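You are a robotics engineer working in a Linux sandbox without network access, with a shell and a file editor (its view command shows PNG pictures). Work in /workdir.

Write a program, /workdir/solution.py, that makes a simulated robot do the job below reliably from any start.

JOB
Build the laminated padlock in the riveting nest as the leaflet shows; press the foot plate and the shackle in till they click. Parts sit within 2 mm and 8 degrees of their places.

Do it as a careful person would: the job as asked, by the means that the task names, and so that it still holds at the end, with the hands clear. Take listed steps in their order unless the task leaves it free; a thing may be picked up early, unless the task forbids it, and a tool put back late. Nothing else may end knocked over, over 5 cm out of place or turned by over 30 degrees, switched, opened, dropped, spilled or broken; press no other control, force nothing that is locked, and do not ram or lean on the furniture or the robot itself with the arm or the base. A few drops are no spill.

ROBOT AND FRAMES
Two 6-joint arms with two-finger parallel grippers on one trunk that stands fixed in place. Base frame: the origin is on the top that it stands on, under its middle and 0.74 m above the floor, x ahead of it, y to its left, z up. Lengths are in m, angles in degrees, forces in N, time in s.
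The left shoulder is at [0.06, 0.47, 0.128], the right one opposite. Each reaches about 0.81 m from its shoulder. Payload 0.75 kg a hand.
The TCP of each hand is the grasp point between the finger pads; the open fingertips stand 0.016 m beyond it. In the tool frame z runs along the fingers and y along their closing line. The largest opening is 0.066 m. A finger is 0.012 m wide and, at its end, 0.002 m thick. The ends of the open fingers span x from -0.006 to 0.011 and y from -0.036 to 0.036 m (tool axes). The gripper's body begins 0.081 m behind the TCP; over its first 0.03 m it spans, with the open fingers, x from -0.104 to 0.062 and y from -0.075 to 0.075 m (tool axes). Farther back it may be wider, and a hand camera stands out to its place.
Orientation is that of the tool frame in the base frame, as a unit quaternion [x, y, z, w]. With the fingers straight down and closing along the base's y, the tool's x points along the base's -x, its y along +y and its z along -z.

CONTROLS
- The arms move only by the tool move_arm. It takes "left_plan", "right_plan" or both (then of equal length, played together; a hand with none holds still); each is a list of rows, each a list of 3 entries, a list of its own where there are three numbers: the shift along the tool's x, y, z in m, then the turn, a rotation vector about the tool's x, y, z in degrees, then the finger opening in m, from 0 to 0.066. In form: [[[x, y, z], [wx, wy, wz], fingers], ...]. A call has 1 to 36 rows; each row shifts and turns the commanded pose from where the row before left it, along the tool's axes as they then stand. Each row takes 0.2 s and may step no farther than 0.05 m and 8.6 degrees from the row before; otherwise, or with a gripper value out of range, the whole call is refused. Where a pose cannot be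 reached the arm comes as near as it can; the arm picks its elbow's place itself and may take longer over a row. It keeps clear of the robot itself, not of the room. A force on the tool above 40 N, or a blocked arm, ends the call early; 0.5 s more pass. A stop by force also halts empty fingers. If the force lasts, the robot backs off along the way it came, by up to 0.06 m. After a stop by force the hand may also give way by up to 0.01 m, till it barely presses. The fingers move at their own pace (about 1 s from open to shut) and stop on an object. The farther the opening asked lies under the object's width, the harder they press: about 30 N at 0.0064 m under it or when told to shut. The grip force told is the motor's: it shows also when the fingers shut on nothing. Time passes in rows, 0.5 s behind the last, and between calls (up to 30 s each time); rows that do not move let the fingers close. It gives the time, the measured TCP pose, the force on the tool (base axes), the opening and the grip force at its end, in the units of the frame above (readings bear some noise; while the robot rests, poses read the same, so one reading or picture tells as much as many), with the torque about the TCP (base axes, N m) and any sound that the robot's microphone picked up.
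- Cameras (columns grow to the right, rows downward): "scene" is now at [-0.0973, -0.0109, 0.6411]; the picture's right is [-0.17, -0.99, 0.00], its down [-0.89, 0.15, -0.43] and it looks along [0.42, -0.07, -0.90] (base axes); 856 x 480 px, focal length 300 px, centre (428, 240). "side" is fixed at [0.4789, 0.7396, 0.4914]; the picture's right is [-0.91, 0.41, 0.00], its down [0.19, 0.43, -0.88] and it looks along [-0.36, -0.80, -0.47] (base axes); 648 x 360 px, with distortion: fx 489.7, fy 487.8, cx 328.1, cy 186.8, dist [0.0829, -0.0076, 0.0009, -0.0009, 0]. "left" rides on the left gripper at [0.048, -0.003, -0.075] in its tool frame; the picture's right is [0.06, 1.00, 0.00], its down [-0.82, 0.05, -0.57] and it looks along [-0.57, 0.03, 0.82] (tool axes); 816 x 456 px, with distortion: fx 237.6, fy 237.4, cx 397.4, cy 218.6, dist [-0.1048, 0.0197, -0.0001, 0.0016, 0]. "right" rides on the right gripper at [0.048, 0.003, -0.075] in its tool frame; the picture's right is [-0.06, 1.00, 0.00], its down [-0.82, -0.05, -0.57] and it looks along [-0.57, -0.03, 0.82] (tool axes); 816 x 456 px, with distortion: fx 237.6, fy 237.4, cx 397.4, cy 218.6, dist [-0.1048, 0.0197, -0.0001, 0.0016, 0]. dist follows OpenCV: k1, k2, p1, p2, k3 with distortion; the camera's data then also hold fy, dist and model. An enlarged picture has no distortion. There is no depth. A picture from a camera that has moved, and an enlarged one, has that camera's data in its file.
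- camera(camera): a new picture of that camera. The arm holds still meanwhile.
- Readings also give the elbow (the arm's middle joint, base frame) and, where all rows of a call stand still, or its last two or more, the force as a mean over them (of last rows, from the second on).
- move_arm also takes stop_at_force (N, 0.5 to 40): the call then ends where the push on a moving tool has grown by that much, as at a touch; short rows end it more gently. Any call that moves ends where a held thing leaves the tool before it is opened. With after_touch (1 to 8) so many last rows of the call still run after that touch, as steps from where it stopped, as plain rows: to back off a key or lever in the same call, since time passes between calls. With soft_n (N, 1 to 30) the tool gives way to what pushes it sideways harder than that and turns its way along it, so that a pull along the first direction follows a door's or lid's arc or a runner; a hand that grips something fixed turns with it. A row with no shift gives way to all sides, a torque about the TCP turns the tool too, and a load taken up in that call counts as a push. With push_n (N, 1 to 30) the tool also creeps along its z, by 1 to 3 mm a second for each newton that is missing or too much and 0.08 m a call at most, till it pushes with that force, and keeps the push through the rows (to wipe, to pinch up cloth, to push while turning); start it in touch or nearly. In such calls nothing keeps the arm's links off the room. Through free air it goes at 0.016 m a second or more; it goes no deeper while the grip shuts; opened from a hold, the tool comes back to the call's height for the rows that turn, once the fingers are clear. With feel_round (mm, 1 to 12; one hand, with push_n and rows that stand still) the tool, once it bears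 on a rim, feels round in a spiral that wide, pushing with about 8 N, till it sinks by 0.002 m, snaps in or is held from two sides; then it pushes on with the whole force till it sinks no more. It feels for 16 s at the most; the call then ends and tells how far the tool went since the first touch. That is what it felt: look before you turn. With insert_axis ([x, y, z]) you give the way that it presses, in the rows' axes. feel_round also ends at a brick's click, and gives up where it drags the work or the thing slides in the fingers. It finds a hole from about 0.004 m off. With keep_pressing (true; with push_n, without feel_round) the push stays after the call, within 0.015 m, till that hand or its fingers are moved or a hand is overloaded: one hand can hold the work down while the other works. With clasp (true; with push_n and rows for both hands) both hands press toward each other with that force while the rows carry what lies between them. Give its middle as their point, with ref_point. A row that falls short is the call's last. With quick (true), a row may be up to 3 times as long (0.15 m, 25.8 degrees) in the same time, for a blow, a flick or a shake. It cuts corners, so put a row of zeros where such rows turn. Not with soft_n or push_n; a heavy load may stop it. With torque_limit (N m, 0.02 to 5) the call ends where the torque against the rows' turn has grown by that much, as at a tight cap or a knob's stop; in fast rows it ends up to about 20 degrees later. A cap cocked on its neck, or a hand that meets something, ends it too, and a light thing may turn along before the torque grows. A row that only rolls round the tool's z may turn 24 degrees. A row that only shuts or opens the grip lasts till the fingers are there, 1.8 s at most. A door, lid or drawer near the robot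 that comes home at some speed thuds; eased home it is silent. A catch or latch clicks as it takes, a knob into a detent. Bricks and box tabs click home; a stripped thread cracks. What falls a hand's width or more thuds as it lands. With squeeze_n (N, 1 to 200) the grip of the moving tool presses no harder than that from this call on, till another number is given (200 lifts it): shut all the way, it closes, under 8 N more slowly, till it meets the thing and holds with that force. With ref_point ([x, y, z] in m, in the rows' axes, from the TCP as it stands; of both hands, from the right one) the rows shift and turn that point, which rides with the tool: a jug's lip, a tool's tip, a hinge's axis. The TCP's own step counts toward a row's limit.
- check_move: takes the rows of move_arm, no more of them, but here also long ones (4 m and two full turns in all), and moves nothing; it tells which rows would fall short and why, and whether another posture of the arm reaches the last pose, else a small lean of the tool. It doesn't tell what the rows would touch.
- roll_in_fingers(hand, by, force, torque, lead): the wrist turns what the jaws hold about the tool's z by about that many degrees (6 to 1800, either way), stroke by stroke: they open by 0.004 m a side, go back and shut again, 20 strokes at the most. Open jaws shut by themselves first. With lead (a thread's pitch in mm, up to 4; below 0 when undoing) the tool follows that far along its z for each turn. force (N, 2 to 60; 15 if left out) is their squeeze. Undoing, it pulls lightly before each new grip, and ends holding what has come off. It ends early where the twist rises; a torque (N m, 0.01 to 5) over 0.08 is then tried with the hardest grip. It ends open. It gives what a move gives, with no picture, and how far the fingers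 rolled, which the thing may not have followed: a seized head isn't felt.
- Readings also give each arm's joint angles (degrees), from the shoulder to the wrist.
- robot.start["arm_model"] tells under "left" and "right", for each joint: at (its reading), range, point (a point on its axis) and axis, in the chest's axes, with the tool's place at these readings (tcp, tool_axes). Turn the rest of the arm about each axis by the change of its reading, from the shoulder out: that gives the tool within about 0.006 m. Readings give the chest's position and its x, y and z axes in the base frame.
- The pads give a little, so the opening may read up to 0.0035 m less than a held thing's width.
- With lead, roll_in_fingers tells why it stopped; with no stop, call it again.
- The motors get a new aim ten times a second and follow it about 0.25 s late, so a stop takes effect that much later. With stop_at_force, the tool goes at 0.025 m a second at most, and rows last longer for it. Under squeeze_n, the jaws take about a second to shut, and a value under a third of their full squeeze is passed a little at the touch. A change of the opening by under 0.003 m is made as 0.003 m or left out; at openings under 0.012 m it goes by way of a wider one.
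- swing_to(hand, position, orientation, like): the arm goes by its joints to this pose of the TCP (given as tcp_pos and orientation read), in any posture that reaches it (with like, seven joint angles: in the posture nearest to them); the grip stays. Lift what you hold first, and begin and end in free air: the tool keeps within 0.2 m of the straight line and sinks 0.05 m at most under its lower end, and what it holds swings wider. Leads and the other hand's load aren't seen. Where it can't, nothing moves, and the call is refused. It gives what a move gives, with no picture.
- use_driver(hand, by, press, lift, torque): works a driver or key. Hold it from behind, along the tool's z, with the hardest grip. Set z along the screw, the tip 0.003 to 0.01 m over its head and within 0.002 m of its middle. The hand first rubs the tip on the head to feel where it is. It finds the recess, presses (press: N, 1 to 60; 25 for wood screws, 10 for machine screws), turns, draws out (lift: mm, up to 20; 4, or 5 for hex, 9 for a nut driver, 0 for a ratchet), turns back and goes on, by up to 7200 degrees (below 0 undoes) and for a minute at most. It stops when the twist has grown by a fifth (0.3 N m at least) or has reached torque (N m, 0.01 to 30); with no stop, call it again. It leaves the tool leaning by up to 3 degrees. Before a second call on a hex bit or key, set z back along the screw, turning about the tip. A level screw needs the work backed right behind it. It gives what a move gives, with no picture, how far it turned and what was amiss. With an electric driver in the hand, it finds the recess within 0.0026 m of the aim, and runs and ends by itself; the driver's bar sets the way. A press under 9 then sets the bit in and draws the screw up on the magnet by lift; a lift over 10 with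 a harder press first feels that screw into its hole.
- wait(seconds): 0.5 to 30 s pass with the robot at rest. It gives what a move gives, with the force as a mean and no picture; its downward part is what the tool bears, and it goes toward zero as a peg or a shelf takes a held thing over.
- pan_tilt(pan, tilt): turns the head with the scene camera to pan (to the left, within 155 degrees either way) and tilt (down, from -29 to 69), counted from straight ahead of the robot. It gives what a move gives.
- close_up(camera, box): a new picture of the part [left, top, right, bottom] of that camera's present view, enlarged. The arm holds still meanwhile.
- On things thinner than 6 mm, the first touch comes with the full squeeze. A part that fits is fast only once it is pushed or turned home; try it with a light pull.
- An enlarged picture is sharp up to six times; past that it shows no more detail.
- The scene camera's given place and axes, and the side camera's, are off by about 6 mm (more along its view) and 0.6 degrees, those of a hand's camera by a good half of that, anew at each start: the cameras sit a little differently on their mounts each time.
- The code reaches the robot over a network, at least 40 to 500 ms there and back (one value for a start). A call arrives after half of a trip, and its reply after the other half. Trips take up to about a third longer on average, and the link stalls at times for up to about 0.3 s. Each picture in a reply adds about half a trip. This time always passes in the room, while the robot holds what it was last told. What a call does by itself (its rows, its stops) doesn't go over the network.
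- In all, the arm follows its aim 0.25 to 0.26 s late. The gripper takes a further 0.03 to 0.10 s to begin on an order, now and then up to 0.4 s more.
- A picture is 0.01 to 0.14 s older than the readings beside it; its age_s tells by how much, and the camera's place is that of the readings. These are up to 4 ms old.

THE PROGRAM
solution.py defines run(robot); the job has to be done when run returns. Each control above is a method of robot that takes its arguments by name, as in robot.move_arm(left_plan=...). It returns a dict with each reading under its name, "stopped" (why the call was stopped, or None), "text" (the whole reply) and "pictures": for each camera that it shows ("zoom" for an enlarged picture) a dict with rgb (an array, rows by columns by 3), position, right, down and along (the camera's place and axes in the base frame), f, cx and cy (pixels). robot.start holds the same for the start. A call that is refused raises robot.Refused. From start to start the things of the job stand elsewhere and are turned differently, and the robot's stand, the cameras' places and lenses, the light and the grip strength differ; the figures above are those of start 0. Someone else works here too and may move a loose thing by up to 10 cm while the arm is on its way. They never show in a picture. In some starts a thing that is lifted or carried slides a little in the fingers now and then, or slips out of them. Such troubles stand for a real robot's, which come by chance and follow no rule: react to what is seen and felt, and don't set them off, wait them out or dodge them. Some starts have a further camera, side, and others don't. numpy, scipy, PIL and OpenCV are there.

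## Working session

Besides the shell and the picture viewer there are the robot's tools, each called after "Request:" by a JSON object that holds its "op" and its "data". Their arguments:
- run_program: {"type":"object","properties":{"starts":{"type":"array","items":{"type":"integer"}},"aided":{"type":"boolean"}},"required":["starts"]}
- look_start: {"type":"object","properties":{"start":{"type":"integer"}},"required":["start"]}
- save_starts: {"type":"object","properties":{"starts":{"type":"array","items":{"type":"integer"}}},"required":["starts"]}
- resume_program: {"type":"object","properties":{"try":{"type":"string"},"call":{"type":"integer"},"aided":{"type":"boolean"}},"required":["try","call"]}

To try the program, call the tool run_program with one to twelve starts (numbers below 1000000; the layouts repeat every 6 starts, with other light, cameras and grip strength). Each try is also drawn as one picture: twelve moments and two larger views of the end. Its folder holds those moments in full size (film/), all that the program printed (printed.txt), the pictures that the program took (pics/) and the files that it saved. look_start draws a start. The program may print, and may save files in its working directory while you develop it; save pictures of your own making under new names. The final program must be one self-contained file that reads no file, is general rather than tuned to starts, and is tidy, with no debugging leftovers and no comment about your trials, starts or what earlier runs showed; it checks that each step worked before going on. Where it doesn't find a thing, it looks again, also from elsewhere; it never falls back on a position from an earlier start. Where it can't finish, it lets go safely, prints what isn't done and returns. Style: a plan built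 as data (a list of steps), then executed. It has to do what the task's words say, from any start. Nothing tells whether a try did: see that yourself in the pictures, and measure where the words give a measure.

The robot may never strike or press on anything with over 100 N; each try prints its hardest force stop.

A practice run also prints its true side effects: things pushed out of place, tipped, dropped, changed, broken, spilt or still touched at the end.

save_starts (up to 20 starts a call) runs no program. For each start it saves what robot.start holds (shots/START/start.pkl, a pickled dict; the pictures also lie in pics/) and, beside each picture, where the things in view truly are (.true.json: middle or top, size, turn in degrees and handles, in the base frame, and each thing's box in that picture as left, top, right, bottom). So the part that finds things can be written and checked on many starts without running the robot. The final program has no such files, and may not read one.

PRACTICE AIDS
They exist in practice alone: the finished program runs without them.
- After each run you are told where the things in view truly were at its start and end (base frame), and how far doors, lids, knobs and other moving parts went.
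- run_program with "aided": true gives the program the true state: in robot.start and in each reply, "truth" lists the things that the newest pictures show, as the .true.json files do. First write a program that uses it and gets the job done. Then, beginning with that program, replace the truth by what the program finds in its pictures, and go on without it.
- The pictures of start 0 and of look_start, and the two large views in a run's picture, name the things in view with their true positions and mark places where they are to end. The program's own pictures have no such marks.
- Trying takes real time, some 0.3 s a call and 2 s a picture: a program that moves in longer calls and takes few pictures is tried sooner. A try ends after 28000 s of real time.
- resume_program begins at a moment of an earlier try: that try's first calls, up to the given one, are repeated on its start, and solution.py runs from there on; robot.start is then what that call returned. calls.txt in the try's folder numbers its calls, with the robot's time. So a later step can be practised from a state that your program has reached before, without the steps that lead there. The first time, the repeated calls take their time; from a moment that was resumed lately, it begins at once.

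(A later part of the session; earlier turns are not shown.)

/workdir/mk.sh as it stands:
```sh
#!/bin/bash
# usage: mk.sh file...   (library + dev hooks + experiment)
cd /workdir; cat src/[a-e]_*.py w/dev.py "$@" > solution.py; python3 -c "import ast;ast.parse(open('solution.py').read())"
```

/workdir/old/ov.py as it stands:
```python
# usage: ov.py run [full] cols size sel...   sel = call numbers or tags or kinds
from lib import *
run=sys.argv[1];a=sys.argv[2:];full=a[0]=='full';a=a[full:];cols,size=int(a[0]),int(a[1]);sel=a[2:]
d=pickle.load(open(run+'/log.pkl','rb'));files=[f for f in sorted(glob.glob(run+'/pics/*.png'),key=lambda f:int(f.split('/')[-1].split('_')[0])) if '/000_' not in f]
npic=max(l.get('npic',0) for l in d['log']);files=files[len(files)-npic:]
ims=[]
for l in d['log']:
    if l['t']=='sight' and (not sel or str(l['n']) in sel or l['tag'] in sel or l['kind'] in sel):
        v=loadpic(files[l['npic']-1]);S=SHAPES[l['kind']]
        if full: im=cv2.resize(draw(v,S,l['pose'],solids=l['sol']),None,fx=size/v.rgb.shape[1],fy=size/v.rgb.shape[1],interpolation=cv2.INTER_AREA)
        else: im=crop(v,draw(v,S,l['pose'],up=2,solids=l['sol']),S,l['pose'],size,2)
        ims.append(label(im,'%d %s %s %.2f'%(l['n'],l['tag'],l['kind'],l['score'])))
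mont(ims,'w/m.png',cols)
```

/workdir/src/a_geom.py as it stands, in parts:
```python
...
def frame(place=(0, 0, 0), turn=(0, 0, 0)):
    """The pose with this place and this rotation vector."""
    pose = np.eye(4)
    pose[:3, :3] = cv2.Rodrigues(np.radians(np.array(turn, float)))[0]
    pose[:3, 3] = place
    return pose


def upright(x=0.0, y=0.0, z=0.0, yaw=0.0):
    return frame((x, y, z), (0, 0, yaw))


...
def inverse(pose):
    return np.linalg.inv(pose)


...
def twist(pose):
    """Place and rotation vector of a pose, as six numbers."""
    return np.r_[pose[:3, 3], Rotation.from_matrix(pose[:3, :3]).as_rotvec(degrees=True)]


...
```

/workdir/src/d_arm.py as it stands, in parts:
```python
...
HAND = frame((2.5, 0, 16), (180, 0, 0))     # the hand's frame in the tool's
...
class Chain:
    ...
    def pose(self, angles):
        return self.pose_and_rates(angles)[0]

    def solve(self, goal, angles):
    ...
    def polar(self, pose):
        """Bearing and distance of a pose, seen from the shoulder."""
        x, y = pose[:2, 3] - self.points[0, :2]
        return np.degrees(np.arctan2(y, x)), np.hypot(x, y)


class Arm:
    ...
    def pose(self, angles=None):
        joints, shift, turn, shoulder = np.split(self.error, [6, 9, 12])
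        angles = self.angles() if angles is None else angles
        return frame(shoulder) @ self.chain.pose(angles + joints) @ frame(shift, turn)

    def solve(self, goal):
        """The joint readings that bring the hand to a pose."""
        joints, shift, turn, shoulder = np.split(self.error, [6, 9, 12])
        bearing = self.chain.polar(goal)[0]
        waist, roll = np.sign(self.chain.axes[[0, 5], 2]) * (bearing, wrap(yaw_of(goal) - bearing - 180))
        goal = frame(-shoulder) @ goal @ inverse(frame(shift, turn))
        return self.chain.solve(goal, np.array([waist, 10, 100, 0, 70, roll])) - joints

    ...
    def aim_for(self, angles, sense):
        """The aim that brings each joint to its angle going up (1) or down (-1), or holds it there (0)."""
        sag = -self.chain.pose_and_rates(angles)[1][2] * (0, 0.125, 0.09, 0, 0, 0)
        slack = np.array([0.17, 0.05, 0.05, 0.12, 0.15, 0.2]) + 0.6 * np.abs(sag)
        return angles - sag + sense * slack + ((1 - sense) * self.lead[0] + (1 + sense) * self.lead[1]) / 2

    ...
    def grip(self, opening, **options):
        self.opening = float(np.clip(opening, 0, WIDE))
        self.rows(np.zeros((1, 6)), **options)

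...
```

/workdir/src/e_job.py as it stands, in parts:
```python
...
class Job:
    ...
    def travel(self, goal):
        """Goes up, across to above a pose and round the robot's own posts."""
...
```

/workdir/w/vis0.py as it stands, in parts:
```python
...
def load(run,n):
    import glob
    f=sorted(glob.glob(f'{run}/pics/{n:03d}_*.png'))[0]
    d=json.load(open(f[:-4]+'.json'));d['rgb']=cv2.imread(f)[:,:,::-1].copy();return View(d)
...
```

```bash
cd /workdir && cat src/a_geom.py src/b_shapes.py src/c_vision.py; cat w/ov.py | head -60
```

```text
"""Builds the laminated padlock in the riveting nest.

Lengths are in mm and angles in degrees. A pose is a 4 x 4 matrix. A part's frame lies in
the middle of its underside, with z up and x along the lock. A hand's frame lies between
its fingertips, with z up the fingers, x toward its camera and y along the closing line.
"""
from collections import Counter
from dataclasses import dataclass
from itertools import product

import cv2
import numpy as np
from scipy.spatial import ConvexHull
from scipy.spatial.transform import Rotation


# ---------------------------------------------------------------- geometry

def frame(place=(0, 0, 0), turn=(0, 0, 0)):
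    """The pose with this place and this rotation vector."""
    pose = np.eye(4)
    pose[:3, :3] = cv2.Rodrigues(np.radians(np.array(turn, float)))[0]
    pose[:3, 3] = place
    return pose


def upright(x=0.0, y=0.0, z=0.0, yaw=0.0):
    return frame((x, y, z), (0, 0, yaw))


def from_axes(axes, place):
    pose = frame(place)
    pose[:3, :3] = Rotation.from_matrix(axes).as_matrix()
    return pose


def inverse(pose):
    return np.linalg.inv(pose)


def carry(pose, points):
    return np.asarray(points, float) @ pose[:3, :3].T + pose[:3, 3]


def twist(pose):
    """Place and rotation vector of a pose, as six numbers."""
    return np.r_[pose[:3, 3], Rotation.from_matrix(pose[:3, :3]).as_rotvec(degrees=True)]


def gap(pose, goal):
    """Shift and turn from one pose to another, in the axes that both are given in."""
    return np.r_[goal[:3, 3] - pose[:3, 3], twist(goal @ inverse(pose))[3:]]


def yaw_of(pose):
    return np.degrees(np.arctan2(pose[1, 0], pose[0, 0]))


def tilt_of(pose):
    return np.degrees(np.arccos(np.clip(pose[2, 2], -1, 1)))


def levelled(pose, z=None):
    return upright(pose[0, 3], pose[1, 3], pose[2, 3] if z is None else z, yaw_of(pose))


def raised(pose, by):
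    return upright(z=by) @ pose


def facing(pose, yaw):
    """The pose or its half turn, whichever is nearer to a yaw. Every part is the same both ways."""
    return pose @ upright(yaw=180) if abs(wrap(yaw_of(pose) - yaw)) > 90 else pose


def wrap(angle, period=360):
    return (angle + period / 2) % period - period / 2


def unit(vectors):
    return vectors / (np.linalg.norm(vectors, axis=-1, keepdims=True) + 1e-12)


def corners(low, high):
    return np.array([(x, y, z) for x in (low[0], high[0]) for y in (low[1], high[1])
                     for z in (low[2], high[2])], float)


def hull(points):
    """The faces of the convex solid with these corners."""
    return ConvexHull(points).equations


def outside(points, faces):
    """Roughly how far points lie outside a solid."""
    return (points @ faces[:, :3].T + faces[:, 3]).max(axis=1)


def hidden(points, hulls):
    """Which points lie behind one of these solids, seen from the origin."""
    out = np.zeros(len(points), bool)
    for faces in hulls:
        rate = 1e-12 - points @ faces[:, :3].T
        cross = 1 - faces[:, 3] / rate
        enter = np.where(rate < 0, cross, 0).max(axis=1)
        out |= enter < np.where(rate > 0, cross, 1).min(axis=1)
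    return out


# ---------------------------------------------------------------- what the things look like
# An edge sample is a row: point (3), direction (3), normal of the face that has to look at
# the camera (3), radius (1; not zero for the outline of a round bar along that direction).

def outline(a, b, r=0.0, x=0.0, y=0.0, step=1.0):
    """Points and directions round a rounded rectangle with half sides a and b."""
    arc = np.linspace(0, np.pi / 2, 16)
    ring = np.vstack([np.c_[x + sx * (a - r) + r * np.cos(arc + k * np.pi / 2),
                            y + sy * (b - r) + r * np.sin(arc + k * np.pi / 2)]
                      for k, (sx, sy) in enumerate([(1, 1), (-1, 1), (-1, -1), (1, -1)])])
    legs = np.roll(ring, -1, axis=0) - ring
    run = np.r_[0, np.cumsum(np.linalg.norm(legs, axis=1))]
    count = 4 * max(3, round(run[-1] / step / 4))
    at = (np.arange(count) + 0.5) * run[-1] / count
    leg = np.searchsorted(run, at) - 1
    along = unit(legs[leg])
    return ring[leg] + along * (at - run[leg])[:, None], along


def depth_in(points, a, b, r=0.0, x=0.0, y=0.0):
    over = np.abs(points - (x, y)) - (a - r, b - r)
    return r - np.linalg.norm(np.maximum(over, 0), axis=1) - np.minimum(over.max(axis=1), 0)


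def rim(z, *boxes, step=1.0, side=False):
    """The level edge round the union of rounded rectangles; with side, as a lower edge."""
    rows = []
    for box in boxes:
        points, along = outline(*box, step=step)
        free = np.all([depth_in(points, *other) < 0.01 for other in boxes], axis=0)
        flat = np.zeros(len(points))
        normal = np.c_[along[:, 1], -along[:, 0], flat] if side else np.c_[flat, flat, flat + 1]
        rows.append(np.c_[points, flat + z, along, flat, normal, flat][free])
    return np.vstack(rows)


def disc(r, x=0.0, y=0.0):
    return r, r, r, x, y


def bar(path, r, normal=(0, 0, 0)):
    """Both outlines of a round bar; with a normal, of the quarter that faces that way."""
    along = unit(np.gradient(path, axis=0))
    return np.vstack([np.c_[path, along, np.tile(np.r_[normal, side * r], (len(path), 1))]
                      for side in (1, -1)])


def uprights(a, b, r, low, high, step=1.0, quarter=True):
    """Upright bars in the four corners of a rounded rectangle."""
    z = np.arange(low + step / 2, high, step)
    return np.vstack([bar(np.c_[0 * z + sx * (a - r), 0 * z + sy * (b - r), z], r,
                          quarter * unit(np.array([sx, sy, 0.0])))
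                      for sx in (1, -1) for sy in (1, -1)])


@dataclass
class Shape:
    size: tuple         # length along the lock, width, height
    level: float        # height of its plainest face
    colour: str
    spots: list         # points that show its colour
    edges: np.ndarray

    def box(self, margin=0.0):
        a, b, h = self.size
        return corners((-a / 2 - margin, -b / 2 - margin, 0), (a / 2 + margin, b / 2 + margin, h))

    def seen_from(self, eye):
        """Points and directions of the edges that face an eye."""
        points, along, normal, radius = np.split(self.edges, [3, 6, 9], axis=1)
        sight = unit(eye - points)
        across = unit(np.cross(along, sight))
        facing = np.where(radius[:, 0] == 0, (normal * sight).sum(axis=1) > 0.15,
                          (normal * across * np.sign(radius)).sum(axis=1)
                          >= 0.7 * np.linalg.norm(normal, axis=1))
        return (points + radius * across)[facing], along[facing]


def mirrored(*points):
    return [(sx * x, sy * y, z) for x, y, z in points for sx in (1, -1) for sy in (1, -1)]


BLANK = (32, 16, 8)
RIVETS = [(x, y) for x in (25, -25) for y in (10, -10)]
BORE = [disc(7.4), (2.5, 10)]
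POCKETS = [(7, 5.2), (20, 3.9), (4.2, 7.2, 0, 10.4), (4.2, 7.2, 0, -10.4), disc(5.1, 20), disc(5.1, -20)]
LEG_HOLES = [disc(5.1, 20), disc(5.1, -20)]


def plate(colour, cutouts):
    return Shape((64, 32, 4), 4, colour, mirrored((8, 13, 4), (17, 11, 4), (28.5, 3, 4)), np.vstack(
        [rim(4, BLANK, step=1.5), rim(4, *cutouts), rim(4, *[disc(2.57, *at) for at in RIVETS])]))


def rivets(low):
    return np.vstack([rim(43.4, *[disc(1.15, *at) for at in RIVETS]),
                      uprights(27.25, 12.25, 2.25, low, 41, step=3, quarter=False)])


class Bow(Shape):
    """The shackle: a bent round bar from some height up, with plain edges about it."""

    def __init__(self, size, level, colour, spots, edges, low, r=4.75, bend=47.5):
        super().__init__(size, level, colour, spots, edges)
        arc, leg = np.radians(np.arange(2, 180, 4)), np.arange(low, bend, 3.0)
        self.r, self.path = r, np.vstack([np.c_[0 * leg + 20, 0 * leg, leg],
                                          np.c_[20 * np.cos(arc), 0 * arc, bend + 20 * np.sin(arc)],
                                          np.c_[0 * leg - 20, 0 * leg, leg][::-1]])
        outward = np.cross((0, -1, 0), -unit(np.gradient(self.path, axis=0)))
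        around = np.radians(np.arange(0, 360, 4))[:, None, None]
        self.normals = np.cos(around) * outward + np.sin(around) * np.array([0, 1, 0])

    def seen_from(self, eye):
        skin = self.path + self.r * self.normals
        sight = unit(eye - skin)
        grazed = np.abs((sight * self.normals).sum(axis=2)) < 0.035
        points, along = (np.vstack(pair) for pair in zip(
            super().seen_from(eye), (skin[grazed], np.cross(self.normals, sight)[grazed])))
        passes = np.linalg.norm(np.cross(self.path - points[:, None], unit(eye - points)[:, None]), axis=2)
        free = passes.min(axis=1) > self.r - 0.15
        return points[free], along[free]


CORE = [disc(6.9), (2, 9.5)]
SHAPES = {
    "nest": Shape((122, 74, 19), 19, "dark", mirrored((20, 22.5, 19), (38.5, 10, 19)), np.vstack(
        [rim(19, (41, 25), step=2), rim(19, (36, 20), step=2),
         rim(18.7, *[disc(5.5, x, y) for x in (52, -52) for y in (27, -27)], step=2)])),
    "bumper": Shape((69, 37, 12), 12, "blue", mirrored((15, 4, 2.5), (20, 17.4, 12)), np.vstack(
        [rim(12, (34.5, 18.5, 10.5), step=1.5), rim(12, (32.55, 16.55, 8.6), step=1.5), rim(2.5, disc(7))])),
    "foot plate": Shape((64, 32, 43.4), 4, "grey", mirrored((4, 4, 4), (12, 10, 4), (18, 3, 4)),
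                        np.vstack([rim(4, BLANK), rivets(7)])),
    "bore plate": plate("grey", BORE),
    "latch plate": plate("gold", POCKETS),
    "shackle plate": plate("dark", LEG_HOLES),
    "core": Shape((14, 19, 21), 16, "gold", mirrored((1, 4, 16), (4, 3, 16)), np.vstack(
        [rim(15.7, *CORE, step=0.6), rim(0.8, *CORE, step=0.6, side=True),
         uprights(2, 9.5, 0.05, 1, 15, step=0.8)])),
    "cam": Shape((12, 10, 11), 11, "red", mirrored((2, 3.4, 11), (5, 1, 11)), np.vstack(
        [rim(10.9, (5.9, 4.9, 1.9), step=0.5), rim(11, (4, 1.75), step=0.5),
         rim(0.1, (5.9, 4.9, 1.9), step=0.5, side=True), uprights(6, 5, 2, 1, 10, step=0.6)])),
    "dog": Shape((8, 14, 11), 11, "orange", mirrored((2, 2, 11), (2, 5, 11)), np.vstack(
        [rim(10.8, (3.8, 6.8, 0.5), step=0.5), rim(0.2, (3.8, 6.8, 0.5), step=0.5, side=True),
         uprights(4, 7, 0.7, 1, 10, step=0.6)])),
    "shackle": Bow((50, 10, 72), 50, "any", [(0, 0, 72)], rim(3.3, disc(4.75, 20), disc(4.75, -20), step=0.4), 10),
    "stand": Bow((110, 50, 72), 18, "wood", mirrored((42, 15, 18), (5, 18, 18)), rim(18, (55, 25), step=1.5), 19),
}


def finger(opening, side, margin=0.0):
    """Corners of one finger in the hand's frame."""
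    inner = opening / 2 - 0.15
    return np.array([(x + np.sign(x) * margin, side * (inner + y), z)
                     for z, xs, ys in ((-margin, (-5, 5), (-margin, 1.7 + margin)),
                                       (60, (-26.6, 16.4), (6 - margin, 28.7 + margin)))
                     for x in xs for y in ys])


def fingers(opening):
    """The edges of both fingers that their camera sees against the background."""
    rows = []
    for side in (1, -1):
        c = finger(opening, side)
        for start, end, share, count in ((c[0], c[2], 1, 14), (c[0], c[4], 0.45, 24), (c[3], c[7], 0.4, 24)):
            points = start + np.linspace(0.1, 0.9, count)[:, None] * share * (end - start)
            rows.append(np.c_[points, np.tile(np.r_[unit(end - start), 0, 0, 1, 0], (count, 1))])
    spots = [(0, side * (opening / 2 + 3), 12) for side in (1, -1)]
    return Shape((24, opening + 20, 20), 0, "dark", spots, np.vstack(rows))


# ---------------------------------------------------------------- finding a shape in a picture

HUES = {"blue": (218, 25), "red": (0, 10), "orange": (23, 10), "gold": (46, 14), "wood": (33, 12)}


def colour_match(rgb, colour):
    """How well pixels agree with a colour's name, from 0 to 1."""
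    hue, strength, _ = cv2.split(cv2.cvtColor(rgb.astype(np.float32), cv2.COLOR_RGB2HSV))
    if colour in HUES:
        middle, spread = HUES[colour]
        return np.exp(-0.5 * (wrap(hue - middle) / spread) ** 4) * np.clip(4 * strength - 0.8, 0, 1)
    if colour == "any":
        return np.ones_like(hue)
    return np.clip(2 - 7 * strength, 0, 1)


@dataclass
class Match:
    pose: np.ndarray
    score: float        # share of its edges that are there


def best_of(matches):
    return max(matches, key=lambda match: match.score)


class View:
    """An undistorted picture with its camera's pose. Solids, given by their corners, hide parts of it."""

    def __init__(self, picture, camera, solids=()):
        self.rgb, self.camera, self.solids = np.ascontiguousarray(picture["rgb"]), camera, solids
        self.focal, self.centre = picture["f"], np.array([picture["cx"], picture["cy"]], float)
        level = max(float(np.median(self.rgb)), 30.0)
        self.tone = cv2.GaussianBlur(np.sqrt(self.rgb.astype(np.float32) * (90 / level) + 6), (0, 0), 0.8)

    def hulls(self, solids):
        return [hull(carry(inverse(self.camera), solid)) for solid in [*self.solids, *solids]]

    def pixels(self, points):
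        """Where points of the camera's frame show."""
        return points[..., :2] / points[..., 2:] * self.focal + self.centre

    def inside(self, pixels):
        return np.all((pixels > 2) & (pixels < np.array(self.rgb.shape[1::-1]) - 3), axis=-1)

    @staticmethod
    def sample(image, pixels):
        return cv2.remap(image, pixels.astype(np.float32), None, cv2.INTER_LINEAR,
                         borderMode=cv2.BORDER_REPLICATE)

    def search(self, shape, guess, reach, yaws, cell, solids=(), count=1):
        """The best placings of a shape within reach of a guess, in the plane it stands on."""
        ahead_of_lens = inverse(self.camera) @ guess
        eye = inverse(ahead_of_lens)[:3, 3]

        def flatten(points):
            return (eye + (points - eye) * (shape.level - eye[2]) / (points[:, 2:] - eye[2]))[:, :2] / cell

        stencils = []
        for yaw in yaws:
            turn = upright(yaw=yaw)
            points, along = shape.seen_from(carry(inverse(turn), eye))
            at, ahead = flatten(carry(turn, points)), flatten(carry(turn, points + 0.1 * along))
            normal = (unit(ahead - at) @ (1j, -1)) ** 2
            stencils.append((np.rint(at).astype(int), normal, np.rint(flatten(carry(turn, shape.spots))).astype(int)))
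        pad = max(np.abs(np.vstack([at, spots])).max() for at, _, spots in stencils) + 1
        steps = np.ceil(np.broadcast_to(reach, 2) / cell).astype(int)
        x, y = np.meshgrid(*[np.arange(-half, half + 1) * cell for half in steps + pad])
        plane = carry(ahead_of_lens, np.dstack([x, y, 0 * x + shape.level]))
        pixels = self.pixels(plane)
        blur = 0.4 * cell * self.focal / ahead_of_lens[2, 3]
        tone = self.sample(cv2.GaussianBlur(self.tone, (0, 0), blur) if blur > 0.8 else self.tone, pixels)
        slope = ((np.gradient(tone, axis=1) + 1j * np.gradient(tone, axis=0)) ** 2).sum(axis=2)
        shown = self.inside(pixels) & ~hidden(plane.reshape(-1, 3), self.hulls(solids)).reshape(x.shape)
        slope *= shown / (np.abs(slope) + 0.06)
        field = cv2.GaussianBlur(np.dstack([slope.real, slope.imag]).astype(np.float32), (0, 0), 0.8)
        tint = np.where(shown, colour_match(self.sample(self.rgb, pixels), shape.colour), 0.5)
        scores, (across, along) = [], 2 * steps + 1
        for at, normal, spots in stencils:
            stencil = np.zeros((2 * pad + 1, 2 * pad + 1, 2), np.float32)
            np.add.at(stencil, (at[:, 1] + pad, at[:, 0] + pad), np.c_[normal.real, normal.imag] / len(at))
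            colour = np.mean([tint[v:v + along, u:u + across] for u, v in spots + pad], axis=0)
            scores.append(cv2.matchTemplate(field, stencil, cv2.TM_CCORR) * (0.4 + 0.6 * colour))
        scores, found = np.array(scores), []
        apart = int(min(shape.size[:2]) / 2 / cell)
        for _ in range(count):
            k, v, u = np.unravel_index(np.argmax(scores), scores.shape)
            place = upright(*((u, v) - steps) * cell, 0, yaws[k])
            found.append(Match(guess @ place, float(scores[k, v, u])))
            scores[:, max(v - apart, 0):v + apart + 1, max(u - apart, 0):u + apart + 1] = 0
        return found

    def edge_offsets(self, pixels, normals, reach):
        """Distance along each normal to the likeliest edge, and how plain that edge is."""
        steps = np.arange(-reach - 1, reach + 2)
        line = pixels[:, None] + normals[:, None] * steps[:, None]
        tone = sum(self.sample(self.tone, line + k * normals[:, None, ::-1] * (1, -1)) for k in (-2, 0, 2))
        slope = np.linalg.norm(tone[:, 2:] - tone[:, :-2], axis=2) / 6
        before, here, after = slope[:, :-2], slope[:, 1:-1], slope[:, 2:]
        peaks = np.sqrt(here) * (here > before) * (here >= after)
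        best = np.argmax(peaks * np.exp(-0.5 * (steps[2:-2] / (0.6 * reach)) ** 2), axis=1)
        a, b, c, peak = (values[np.arange(len(best)), best] for values in (before, here, after, peaks))
        offset = steps[2:-2][best] + np.clip(0.5 * (a - c) / np.minimum(a - 2 * b + c, -1e-6), -0.5, 0.5)
        return offset, (peak > 0) * b ** 2 / (b ** 2 + 0.1 ** 2)

    def fit(self, shape, guess, spread, solids=(), tries=24):
        """The best fit of a shape's edges near a guess.

        spread tells how far the guess may be off: three lengths and three angles in its own frame.
        """
        guess, hulls = inverse(self.camera) @ guess, self.hulls(solids)
        dice, middle = np.random.default_rng(0), np.array([0, 0, shape.level])
        ray = unit(inverse(guess)[:3, 3] - middle)
        best = Match(guess, 0.0)
        for k in range(tries):
            chance = dice.normal(size=6) * spread * (0.7 if k else 0)
            start = guess @ frame(middle + ray * chance[2] + np.r_[np.clip(chance[:2], -0.6, 0.6), 0], chance[3:])
            match = self.refine(shape, start @ frame(-middle), guess, spread, (2.5, 1.2, 0.7)[k % 3], hulls)
            best = best_of([best, match])
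        return Match(self.camera @ best.pose, best.score)

    def refine(self, shape, pose, guess, spread, slack, hulls):
        """Draws a shape's edges onto those within slack of them. Poses are in the camera's frame."""
        stiffness = np.diag(1 / np.array(spread, float) ** 2)
        scale = self.focal / pose[2, 3]
        for reach in np.rint(np.geomspace(max(slack * scale, 4), 3, 7)).astype(int):
            points, along = shape.seen_from(inverse(pose)[:3, 3])
            seen = carry(pose, points)
            keep = self.inside(self.pixels(seen)) & ~hidden(seen, hulls)
            if keep.sum() < 16:
                return Match(guess, 0.0)
            points, along = points[keep], along[keep]
            pixels = self.pixels(seen[keep])
            normals = unit(self.pixels(carry(pose, points + 0.01 * along)) - pixels)[:, ::-1] * (1, -1)
            offset, plain = self.edge_offsets(pixels, normals, reach)
            targets = pixels + normals * offset[:, None]
            for _ in range(3):
                seen = carry(pose, points)
                miss = ((targets - self.pixels(seen)) * normals).sum(axis=1)
                pull = np.c_[normals, -(normals * seen[:, :2]).sum(axis=1) / seen[:, 2]]
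                pull = (pull * self.focal / seen[:, 2:]) @ pose[:3, :3]
                jacobian = np.c_[pull, np.radians(np.cross(points, pull))]
                noise = max(reach / 3, 0.1 * scale)
                weight = plain / (1 + (miss / noise) ** 2) ** 2 / (3 * noise) ** 2
                step = np.linalg.solve(jacobian.T @ (jacobian * weight[:, None]) + stiffness,
                                       jacobian.T @ (weight * miss) - stiffness @ twist(inverse(guess) @ pose))
                pose = pose @ frame(step[:3], step[3:])
        strain = np.sum((twist(inverse(guess) @ pose) / spread) ** 2)
        return Match(pose, float(np.mean(plain * np.exp(-(miss / max(1.3, 0.25 * scale)) ** 2)) - 0.003 * strain))


# usage: ov.py run [full|raw] cols size sel...   sel = call numbers, tags, kinds or tag:kind ; best fit per picture and kind
from lib import *
run=rundir(sys.argv[1]);a=sys.argv[2:];mode=a.pop(0) if a[0] in('full','raw') else '';cols,size=int(a[0]),int(a[1]);sel=a[2:]
best={}
for l in getlog(run)['log']:
    if l['t']=='sight' and l['kind']!='fingers' and l['tag']!='identify' and any(s in(str(l['n']),l['tag'],l['kind'],l['tag']+':'+l['kind'],'%d:%s'%(l['n'],l['kind'])) for s in sel):
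        k=(l['n'],'' if mode=='raw' else l['kind'])
        if k not in best or l['score']>best[k]['score']: best[k]=l
ims=[]
for l in best.values():
    v=viewof(run,l);S=SHAPES[l['kind']]
    if mode: im=cv2.resize(draw(v,S,l['pose']) if mode=='full' else v.rgb[:,:,::-1].copy(),None,fx=size/v.rgb.shape[1],fy=size/v.rgb.shape[1],interpolation=cv2.INTER_AREA)
    else: im=crop(v,draw(v,S,l['pose'],up=2),S,l['pose'],size,2)
    ims.append(label(im,'%d %s %s %.2f'%(l['n'],l['tag'],l['kind'],l['score'])))
mont(ims,'w/m.png',cols)
```

```bash
cd /workdir && grep -n "STEP 13" runs/029_start16/trace.txt; awk '/STEP 12/{p=1} p' runs/029_start16/trace.txt | cut -c1-260 | head -70
```

```text
184:376 STEP 13 put dog 36.5 t=492 cpu=57
342 STEP 12 put dog 36.5 t=452 cpu=55
342 TAKE left dog [ 53.8 291.5] r177 roll-19 lean0 w 14 True room 25
346   sight_loose dog 0.85 [-0.2  0.3 -0.1  0.  -0.2 -1.2]
348   sight_loose dog 0.82 [ 0.1 -0.2  0.2 -0.1 -0.2 -0.3]
353   land [0.5 0.3 0.3]
360   measure_load dog 0.98 [ 0.4 -0.  -0.7  0.1 -0.3  0.3]
360   measure_load (array([-0.7, -0. , -0.7,  0.1, -0.3,  0.3]), 12.8)
361   view_nest nest 0.87 [-0.4 -0.2 -0.7  0.   0.  -0. ]
361   find_seat latch plate 0.71 [ 0.2 -0.2  0.4 -0.   0.1  0.1]
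369   land [ 0.9 -0.6 -1. ]
370   above [ 0.9 -0.5 -0.3  0.3 -0.3 -0.1]
370   above [ 0.9 -0.5 -0.3  0.3 -0.3 -0.1]
370   above [ 0.9 -0.5 -0.3  0.3 -0.3 -0.1]
376   view_nest nest 0.90 [-0.3 -0.3 -0.9  0.   0.   0. ]
376   inspect dog 0.83 [ 0.5  0.4 -0.8 -0.3  0.7  0.2]
376 STEP 13 put dog 36.5 t=492 cpu=57
376 TAKE left dog [ -8.6 372.5] r118 roll51 lean19 w 14 False room 1
381   sight_loose dog 0.77 [-0.   0.3 -0.2  0.   0.  -1.5]
381 REFUSED swing_to it found no way there; nothing moved
381 TAKE left dog [ -8.6 372.5] r119 roll-129 lean32 w 14 False room 0
384   sight_loose dog 0.87 [-0.2 -0.3 -0.3 -0.1 -0.  -2. ]
384 REFUSED swing_to it found no way there; nothing moved
384 TAKE left dog [ -8.6 372.5] r119 roll-39 lean19 w 8 False room -1
387   sight_loose dog 0.73 [-0.1 -0.2  0.  -0.   0.   0.2]
387 REFUSED swing_to it found no way there; nothing moved
387 TAKE left dog [ -8.6 372.5] r119 roll-39 lean32 w 8 False room 1
390   sight_loose dog 0.87 [ 0.2  0.1  0.1 -0.   0.   2.6]
390 REFUSED swing_to it found no way there; nothing moved
390 TAKE left dog [ -8.6 372.5] r119 roll140 lean32 w 8 False room -0
393   sight_loose dog 0.65 [-0.2 -0.  -0.1 -0.1 -0.1 -0.2]
393 REFUSED swing_to it found no way there; nothing moved
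393 TAKE left dog [ -8.6 372.5] r119 roll-129 lean19 w 14 False room -4
396   sight_loose dog 0.88 [-0.2  0.  -0.3  0.1 -0.1  2.7]
396 REFUSED swing_to it found no way there; nothing moved
396 TAKE left dog [ -8.6 372.5] r119 roll140 lean19 w 8 False room -8
399   sight_loose dog 0.75 [-0.5  0.1 -0.1 -0.1 -0.1 -0.2]
399 REFUSED swing_to it found no way there; nothing moved
399 TAKE left dog [ -8.6 372.5] r118 roll51 lean0 w 14 True room -20
402   sight_loose dog 0.82 [-0.1  0.5 -0.  -0.1 -0.1  5. ]
402 REFUSED swing_to it found no way there; nothing moved
402 TAKE left dog [ -8.6 372.5] r119 roll-39 lean0 w 8 False room -18
405   sight_loose dog 0.87 [-0.3 -0.1  0.   0.1 -0.1  0.6]
405 REFUSED swing_to it found no way there; nothing moved
405 TAKE left dog [ -8.6 372.5] r118 roll51 lean32 w 14 False room -16
408   sight_loose dog 0.73 [ 0.1 -0.2  0.1  0.  -0.1 -1.3]
408 REFUSED swing_to it found no way there; nothing moved
408 TAKE left dog [ -8.6 372.5] r119 roll-129 lean0 w 14 True room -27
411   sight_loose dog 0.84 [ 0.1 -0.3 -0.3  0.1 -0.1 -2.2]
411 REFUSED swing_to it found no way there; nothing moved
411 TAKE left dog [ -8.6 372.5] r119 roll140 lean0 w 8 False room -32
414   sight_loose dog 0.80 [-0.2  0.2 -0.2  0.1 -0.   2.6]
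414 REFUSED swing_to it found no way there; nothing moved
414 SETBACK none is in reach
422   view_nest nest 0.89 [ 0.7 -0.2  0.2 -0.  -0.  -0.1]
422   inspect dog 0.62 [ 0.5  0.2  2.5 -0.6  0.3 -0.1]
433   survey nest(109,9,89) late(241,-221,159) shle(22,200,76) shte(286,-106,161) late(218,-278,156) shte(263,-164,155) doog(-8,372,105)
433 TAKE left dog [ -8.5 372.5] r118 roll51 lean19 w 14 False room 1
436   sight_loose dog 0.81 [-0.   0.3 -0.3 -0.   0.  -1.7]
436 REFUSED swing_to it found no way there; nothing moved
436 TAKE left dog [ -8.5 372.5] r119 roll-129 lean32 w 14 False room 0
439   sight_loose dog 0.87 [-0.3 -0.3 -0.3  0.   0.  -2.2]
439 REFUSED swing_to it found no way there; nothing moved
439 TAKE left dog [ -8.5 372.5] r119 roll-39 lean19 w 8 False room -1
442   sight_loose dog 0.73 [-0.2 -0.3 -0.1 -0.   0.1  1. ]
442 REFUSED swing_to it found no way there; nothing moved
442 TAKE left dog [ -8.5 372.5] r119 roll-39 lean32 w 8 False room 1
445   sight_loose dog 0.84 [ 0.2 -0.3  0.3  0.   0.  -2.1]
445 REFUSED swing_to it found no way there; nothing moved
445 TAKE left dog [ -8.5 372.5] r119 roll140 lean32 w 8 False room -0
448   sight_loose dog 0.66 [-0.5  0.3 -0.2 -0.1 -0.1 -0.4]
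```

```bash
cd /workdir && python3 w/ov.py 029_start16 raw 3 500 381 384 390 && ls shots/16 shots/16/pics shots/4/pics && cat shots/16/pics/*scene.true.json | head -c 1500
```

```text
shots/16:
pics
start.pkl

shots/16/pics:
000_left.json
000_left.png
000_left.true.json
000_right.json
000_right.png
000_right.true.json
000_scene.json
000_scene.png
000_scene.true.json
000_side.json
000_side.png
000_side.true.json

shots/4/pics:
000_left.json
000_left.png
000_left.true.json
000_right.json
000_right.png
000_right.true.json
000_scene.json
000_scene.png
000_scene.true.json
000_side.json
000_side.png
000_side.true.json
{"time_s": 0.0, "things": [{"name": "padlock bumper", "centre": [0.178, 0.21, 0.006], "size": [0.069, 0.037, 0.012], "yaw": 103.0, "tilt": 0, "foot_top_z": [0.0, 0.012], "box": [324, 212, 356, 232]}, {"name": "bore plate", "centre": [0.093, -0.311, 0.02], "size": [0.064, 0.032, 0.004], "yaw": -143.0, "tilt": 0, "foot_top_z": [0.018, 0.022], "box": [562, 250, 591, 280]}, {"name": "bore plate", "centre": [0.059, -0.26, 0.02], "size": [0.064, 0.032, 0.004], "yaw": -148.0, "tilt": 0, "foot_top_z": [0.018, 0.022], "box": [540, 264, 568, 295]}, {"name": "bore plate", "centre": [0.024, -0.208, 0.02], "size": [0.064, 0.032, 0.004], "yaw": -145.0, "tilt": 0, "foot_top_z": [0.018, 0.022], "box": [516, 279, 546, 311]}, {"name": "bore plate", "centre": [-0.01, -0.157, 0.02], "size": [0.064, 0.032, 0.004], "yaw": -149.0, "tilt": 0, "foot_top_z": [0.018, 0.022], "box": [493, 295, 521, 328]}, {"name": "latch plate", "centre": [0.192, -0.344, 0.02], "size": [0.064, 0.032, 0.004], "yaw": 162.0, "tilt": 0, "foot_top_z": [0.018, 0.022], "box": [575, 209, 594, 237]}, {"name": "latch plate", "centre": [0.215, -0.286, 0.02], "size": [0.064, 0.032, 0.004], "yaw": 157.0, "tilt": 0, "foot_top_z":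 [0.018, 0.022], "box": [548, 200, 568, 227]}, {"name": "latch plate", "centre": [0.238, -0.228, 0.02], "size": [0.064, 0.032, 0.004], "yaw": 160.0, "tilt": 0, "foot_top_z": [0.018, 0.022], "box": [522, 190, 541, 217]}, {"name": "shackle plate", "centre": [0.26, -0.171, 0.02], "size": [0.064, 0.032, 0.004], "
```

View /workdir/shots/16/pics/000_scene.png

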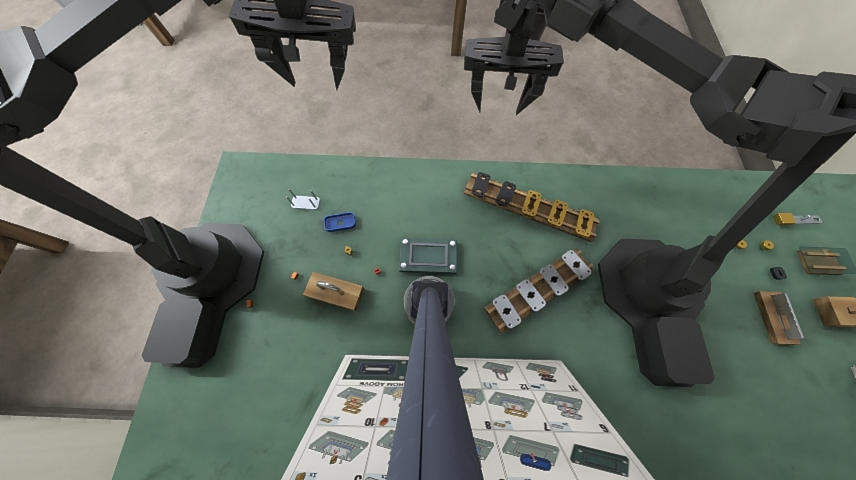

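View /workdir/w/m.png

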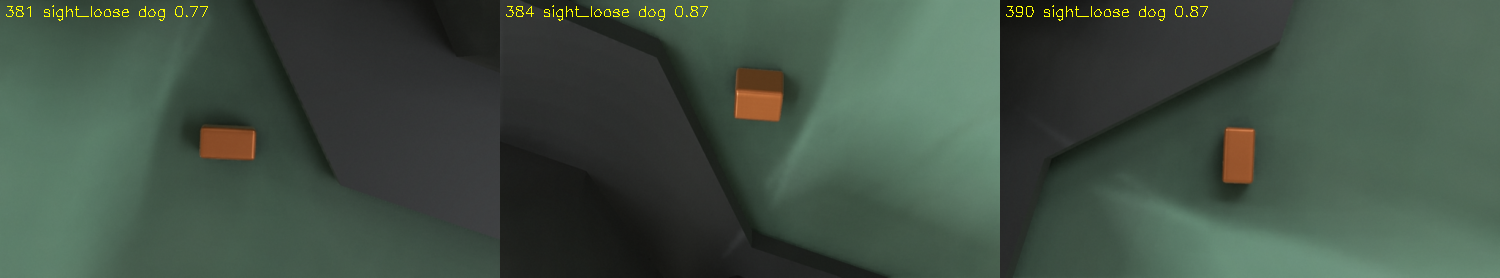

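```bash
cd /workdir && python3 - <<'E'
import json,glob
for s in range(18):
    t=json.load(open(f'shots/{s}/pics/000_scene.true.json'))['things']
    import pickle
    st=pickle.load(open(f'shots/{s}/start.pkl','rb'))
    print(s,' '.join('%s(%d,%d,%d)'%(x['name'][:4]+x['name'][-2:],x['centre'][0]*1000,x['centre'][1]*1000,x['yaw']) for x in t if any(k in x['name'] for k in('dog','cam','core','bumper','foot')) or x['name'] in('shackle',)))
E
ls runs/029_start16 runs/029_start16/film; grep -m3 -A3 -i "refus" runs/029_start16/calls.txt | cut -c1-300
```

```text
0 padler(198,227,78) padlre(198,64,108) padlam(106,221,103) lockog(159,305,73) lockog(28,297,61) rivete(304,237,111)
1 padler(308,133,97) padlre(90,154,92) padlam(212,156,120) lockog(78,263,59) lockog(193,227,75) rivete(150,253,87)
2 padler(133,219,98) padlre(260,101,120) padlam(259,230,105) lockog(178,323,46) lockog(258,306,121) rivete(345,295,101)
3 padler(82,-101,-102) padlre(234,-131,-106) padlam(272,-147,-55) lockog(114,-248,-97) lockog(155,-390,-50) rivete(97,-315,-62)
4 padler(178,210,103) padlre(108,180,121) padlam(66,113,118) lockog(49,288,70) lockog(-13,369,106) rivete(227,299,87)
5 padler(299,78,116) padlre(-8,168,61) padlam(210,226,115) lockog(151,258,72) lockog(-24,249,114) rivete(278,182,70)
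6 padler(198,227,78) padlre(198,64,108) padlam(106,221,103) lockog(159,305,73) lockog(28,297,61) rivete(304,237,111)
7 padler(308,133,97) padlre(90,154,92) padlam(212,156,120) lockog(78,263,59) lockog(193,227,75) rivete(150,253,87)
8 padler(133,219,98) padlre(260,101,120) padlam(259,230,105) lockog(178,323,46) lockog(258,306,121) rivete(345,295,101)
9 padler(82,-101,-102) padlre(234,-131,-106) padlam(272,-147,-55) lockog(114,-248,-97) lockog(155,-390,-50) rivete(97,-315,-62)
10 padler(178,210,103) padlre(108,180,121) padlam(66,113,118) lockog(49,288,70) lockog(-13,369,106) rivete(227,299,87)
11 padler(299,78,116) padlre(-8,168,61) padlam(209,226,115) lockog(151,258,72) lockog(-25,249,114) rivete(278,182,70)
12 padler(198,227,78) padlre(198,64,108) padlam(106,221,103) lockog(159,305,73) lockog(28,297,61) rivete(304,237,111)
13 padler(308,133,97) padlre(90,154,92) padlam(212,156,120) lockog(78,263,59) lockog(193,227,75) rivete(150,253,87)
14 padler(133,219,98) padlre(260,101,120) padlam(259,230,105) lockog(178,323,46) lockog(258,306,121) rivete(345,295,101)
15 padler(82,-101,-102) padlre(234,-131,-106) padlam(272,-147,-55) lockog(114,-248,-97) lockog(155,-390,-50) rivete(97,-315,-62)
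16 padler(178,210,103) padlre(108,180,121) padlam(66,113,118) lockog(49,288,70) lockog(-13,369,106) rivete(227,299,87)
17 padler(299,78,116) padlre(-8,168,61) padlam(209,226,115) lockog(151,258,72) lockog(-25,249,114) rivete(278,182,70)
runs/029_start16:
calls.txt
film
film.png
log.pkl
pics
printed.txt
solution.py
trace.txt

runs/029_start16/film:
00_0s.png
01_48s.png
02_82s.png
03_134s.png
04_187s.png
05_262s.png
06_403s.png
07_555s.png
08_705s.png
09_804s.png
10_903s.png
11_1019s.png
```

```bash
cd /workdir && cat > w/x30.py <<'E'
RESUME[0]=('029_start16',13)
def run(robot):
    job=Job(robot);arm=job.arm
    part=[p for p in job.loose if p.kind=='dog'][0]
    b,d=arm.chain.polar(part.pose)
    out=[]
    job.travel(upright(*part.pose[:2,3],0,b+180)@frame(turn=(0,-20,0)))
    arm.grip(30)
    def chk(goal):
        aim=arm.aim_for(arm.solve(goal),np.zeros(6))
        st=twist(HAND@inverse(arm.chain.pose(arm.aim))@arm.chain.pose(aim)@inverse(HAND))
        r=robot.check_move(left_plan=[[(st[:3]/1000).tolist(),st[3:].tolist(),0.03]])
        return aim,r['text']
    for z in (30,5):
      for roll in (0,45,90):
        for lean in (0,15,30,45):
            g=upright(*part.pose[:2,3],z,b+180)@frame(turn=(0,-lean,0))@upright(yaw=roll)
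            aim,t=chk(g)
            out.append('z%d roll%d lean%d %s %s'%(z,roll,lean,aim,t))
    open('chk.txt','w').write('\n'.join(out))
E
./mk.sh w/x30.py
```

```text
(no output)
```

Request:
{"op": "resume_program", "data": {"try": "029_start16", "call": 376}}

```text
start 16: the program ran to its end; ended at 506 s after 28 calls; force stops 0; side effects: none; picture: runs/030_start16/film.png
truly, at the start (base frame, m): padlock bumper middle [0.178, 0.21, 0.006], turned 103.0 degrees; bore plate middle [0.093, -0.311, 0.02], turned -143.0 degrees; bore plate middle [0.059, -0.26, 0.02], turned -148.0 degrees; bore plate middle [0.024, -0.208, 0.02], turned -145.0 degrees; bore plate middle [-0.01, -0.157, 0.02], turned -149.0 degrees; latch plate middle [0.192, -0.344, 0.02], turned 162.0 degrees; latch plate middle [0.215, -0.286, 0.02], turned 157.0 degrees; latch plate middle [0.238, -0.228, 0.02], turned 160.0 degrees; shackle plate middle [0.26, -0.171, 0.02], turned 156.0 degrees; shackle plate middle [0.283, -0.113, 0.02], turned 162.0 degrees; padlock core middle [0.108, 0.18, 0.011], turned 121.0 degrees; padlock cam middle [0.066, 0.113, 0.006], turned 118.0 degrees; locking dog middle [0.049, 0.288, 0.006], turned 70.0 degrees; locking dog middle [-0.013, 0.369, 0.006], turned 106.0 degrees; riveted foot plate middle [0.227, 0.299, 0.022], turned 87.0 degrees; padlock shackle middle [0.018, 0.197, 0.043], turned 76.0 degrees
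truly, at the end (base frame, m): padlock bumper middle [0.105, 0.005, 0.02], turned -90.0 degrees; bore plate middle [0.105, 0.005, 0.022], turned -90.0 degrees; bore plate middle [0.105, 0.005, 0.026], turned -90.0 degrees; bore plate middle [0.105, 0.005, 0.03], turned -90.0 degrees; bore plate middle [0.105, 0.005, 0.034], turned -90.0 degrees; latch plate middle [0.105, 0.006, 0.038], turned -90.0 degrees; latch plate middle [0.215, -0.286, 0.02], turned 157.0 degrees; latch plate middle [0.238, -0.228, 0.02], turned 160.0 degrees; shackle plate middle [0.26, -0.171, 0.02], turned 156.0 degrees; shackle plate middle [0.283, -0.113, 0.02], turned 162.0 degrees; padlock core middle [0.105, 0.005, 0.031], turned 90.0 degrees; padlock cam middle [0.105, 0.005, 0.042], turned 90.0 degrees; locking dog middle [0.105, 0.017, 0.042], turned 90.0 degrees; locking dog middle [-0.013, 0.369, 0.006], turned 106.0 degrees; riveted foot plate middle [0.105, 0.005, 0.038], turned 90.0 degrees; padlock shackle middle [0.018, 0.197, 0.043], turned 76.0 degrees
restored clock 492.3 492.6
```

```bash
cd /workdir && cut -c1-420 runs/030_start16/chk.txt
```

```text
z30 roll0 lean0 [126.1 -36.2 157.4   3.7  57.1   1.3] left hand would fall short: row 1 (row 1: the arm would meet the robot's body; short by 0.01 m and 2.0 degrees; no clear posture reaches the last pose from here; it does with the tool turned by [15.0, 3.0, -1.0] degrees about the base axes)
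z30 roll0 lean15 [125.6 -20.6 149.7   4.   64.5   0.7] every row is in reach
z30 roll0 lean30 [125.4  -6.4 142.2   4.1  72.9   0.4] every row is in reach
z30 roll0 lean45 [125.2   6.7 135.3   4.2  81.7   0.2] every row is in reach
z30 roll45 lean0 [125.1 -36.5 157.6   3.7  57.3  45.3] left hand would fall short: row 1 (row 1: the arm would meet the robot's body; short by 0.045 m and 24.0 degrees; no clear posture reaches the last pose from here)
z30 roll45 lean15 [124.9 -20.9 149.8   3.8  64.6  45.1] left hand would fall short: row 1 (row 1: the arm would meet the robot's body; short by 0.038 m and 18.0 degrees; no clear posture reaches the last pose from here)
z30 roll45 lean30 [124.8  -6.7 142.4   3.9  73.   45. ] every row is in reach
z30 roll45 lean45 [124.8   6.5 135.4   3.9  81.8  44.9] every row is in reach
z30 roll90 lean0 [124.8 -37.2 157.9   3.7  57.6  90. ] left hand would fall short: row 1 (row 1: the arm would meet the robot's body; short by 0.053 m and 51.0 degrees; no clear posture reaches the last pose from here)
z30 roll90 lean15 [124.7 -21.5 150.1   3.8  64.8  89.9] left hand would fall short: row 1 (row 1: the arm would meet the robot's body; short by 0.053 m and 50.0 degrees; no clear posture reaches the last pose from here)
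z30 roll90 lean30 [124.7  -7.2 142.7   3.8  73.2  89.8] left hand would fall short: row 1 (row 1: the arm would meet the robot's body; short by 0.053 m and 48.0 degrees; another posture of the arm reaches the last pose)
z30 roll90 lean45 [124.6   6.  135.7   3.8  82.   89.8] left hand would fall short: row 1 (row 1: the arm would meet the robot's body; short by 0.052 m and 47.0 degrees; another posture of the arm reaches the last pose)
z5 roll0 lean0 [126.1 -30.8 160.6   3.7  48.7   1.3] left hand would fall short: row 1 (row 1: the arm would meet the robot's body; short by 0.028 m and 5.0 degrees; no clear posture reaches the last pose from here; it does with the tool turned by [13.0, -8.0, -1.0] degrees about the base axes)
z5 roll0 lean15 [125.6 -15.5 152.1   4.   57.1   0.6] every row is in reach
z5 roll0 lean30 [125.4  -1.6 143.8   4.1  66.5   0.3] every row is in reach
z5 roll0 lean45 [125.2  11.4 136.1   4.2  76.3   0.1] every row is in reach
z5 roll45 lean0 [125.1 -31.2 160.8   3.7  48.8  45.3] left hand would fall short: row 1 (row 1: the arm would meet the robot's body; short by 0.067 m and 27.0 degrees; no clear posture reaches the last pose from here)
z5 roll45 lean15 [124.9 -15.8 152.2   3.8  57.1  45. ] left hand would fall short: row 1 (row 1: the arm would meet the robot's body; short by 0.061 m and 23.0 degrees; no clear posture reaches the last pose from here; it does with the tool turned by [13.0, -8.0, -1.0] degrees about the base axes)
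z5 roll45 lean30 [124.8  -1.9 144.    3.9  66.6  44.9] every row is in reach
z5 roll45 lean45 [124.8  11.2 136.3   3.9  76.3  44.9] every row is in reach
z5 roll90 lean0 [124.8 -31.8 161.2   3.7  49.   90. ] left hand would fall short: row 1 (row 1: the arm would meet the robot's body; short by 0.079 m and 60.0 degrees; no clear posture reaches the last pose from here)
z5 roll90 lean15 [124.7 -16.4 152.6   3.8  57.3  89.9] left hand would fall short: row 1 (row 1: the arm would meet the robot's body; short by 0.079 m and 58.0 degrees; no clear posture reaches the last pose from here; it does with the tool turned by [25.0, -16.0, -1.0] degrees about the base axes)
z5 roll90 lean30 [124.7  -2.4 144.3   3.8  66.7  89.8] left hand would fall short: row 1 (row 1: the arm would meet the robot's body; short by 0.079 m and 58.0 degrees; another posture of the arm reaches the last pose)
z5 roll90 lean45 [124.6  10.7 136.6   3.8  76.5  89.8] left hand would fall short: row 1 (row 1: the arm would meet the robot's body; short by 0.079 m and 58.0 degrees; another posture of the arm reaches the last pose)
```

```bash
cd /workdir && cat > w/x31.py <<'E'
RESUME[0]=('029_start16',13)
def run(robot):
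    job=Job(robot);arm=job.arm
    out=[]
    sh=arm.chain.points[0,:2];b=-100
    def at(r,z,b): return upright(sh[0]+r*np.cos(np.radians(b)),sh[1]+r*np.sin(np.radians(b)),z,b+180)
    job.travel(at(220,0,b)@frame(turn=(0,-20,0)))
    arm.grip(30)
    def chk(aim):
        st=twist(HAND@inverse(arm.chain.pose(arm.aim))@arm.chain.pose(aim)@inverse(HAND))
        r=robot.check_move(left_plan=[[(st[:3]/1000).tolist(),st[3:].tolist(),0.03]])
        return r['text']
    rng=np.random.default_rng(1)
    for k in range(330):
        r=rng.uniform(105,185);z=rng.choice([3,3,30,60]);roll=rng.uniform(-165,165);lean=rng.choice([0,0,20,-20,33,-33,45,-45]);bb=rng.uniform(-140,-40)
        g=at(r,z,bb)@upright(yaw=roll)@frame(turn=(0,lean,0))
        if np.cos(np.radians(roll))*lean>0: g=at(r,z,bb)@upright(yaw=roll)@frame(turn=(0,-lean,0))
        e=arm.error.copy();arm.error[:]=0;aim=arm.solve(g);arm.error[:]=e
        out.append((g,aim,r,z,roll,lean,bb,chk(aim)))
    pickle.dump((out,sh),open('chk.pkl','wb'))
E
./mk.sh w/x31.py
```

```text
(no output)
```

Request:
{"op": "resume_program", "data": {"try": "029_start16", "call": 376}}

```text
start 16: the program ran to its end; ended at 597 s after 334 calls; force stops 0; side effects: none; picture: runs/031_start16/film.png
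truly, at the start (base frame, m): padlock bumper middle [0.178, 0.21, 0.006], turned 103.0 degrees; bore plate middle [0.093, -0.311, 0.02], turned -143.0 degrees; bore plate middle [0.059, -0.26, 0.02], turned -148.0 degrees; bore plate middle [0.024, -0.208, 0.02], turned -145.0 degrees; bore plate middle [-0.01, -0.157, 0.02], turned -149.0 degrees; latch plate middle [0.192, -0.344, 0.02], turned 162.0 degrees; latch plate middle [0.215, -0.286, 0.02], turned 157.0 degrees; latch plate middle [0.238, -0.228, 0.02], turned 160.0 degrees; shackle plate middle [0.26, -0.171, 0.02], turned 156.0 degrees; shackle plate middle [0.283, -0.113, 0.02], turned 162.0 degrees; padlock core middle [0.108, 0.18, 0.011], turned 121.0 degrees; padlock cam middle [0.066, 0.113, 0.006], turned 118.0 degrees; locking dog middle [0.049, 0.288, 0.006], turned 70.0 degrees; locking dog middle [-0.013, 0.369, 0.006], turned 106.0 degrees; riveted foot plate middle [0.227, 0.299, 0.022], turned 87.0 degrees; padlock shackle middle [0.018, 0.197, 0.043], turned 76.0 degrees
truly, at the end (base frame, m): padlock bumper middle [0.105, 0.005, 0.02], turned -90.0 degrees; bore plate middle [0.105, 0.005, 0.022], turned -90.0 degrees; bore plate middle [0.105, 0.005, 0.026], turned -90.0 degrees; bore plate middle [0.105, 0.005, 0.03], turned -90.0 degrees; bore plate middle [0.105, 0.005, 0.034], turned -90.0 degrees; latch plate middle [0.105, 0.006, 0.038], turned -90.0 degrees; latch plate middle [0.215, -0.286, 0.02], turned 157.0 degrees; latch plate middle [0.238, -0.228, 0.02], turned 160.0 degrees; shackle plate middle [0.26, -0.171, 0.02], turned 156.0 degrees; shackle plate middle [0.283, -0.113, 0.02], turned 162.0 degrees; padlock core middle [0.105, 0.005, 0.031], turned 90.0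 degrees; padlock cam middle [0.105, 0.005, 0.042], turned 90.0 degrees; locking dog middle [0.105, 0.017, 0.042], turned 90.0 degrees; locking dog middle [-0.013, 0.369, 0.006], turned 106.0 degrees; riveted foot plate middle [0.105, 0.005, 0.038], turned 90.0 degrees; padlock shackle middle [0.018, 0.197, 0.043], turned 76.0 degrees
restored clock 492.3 492.6
```

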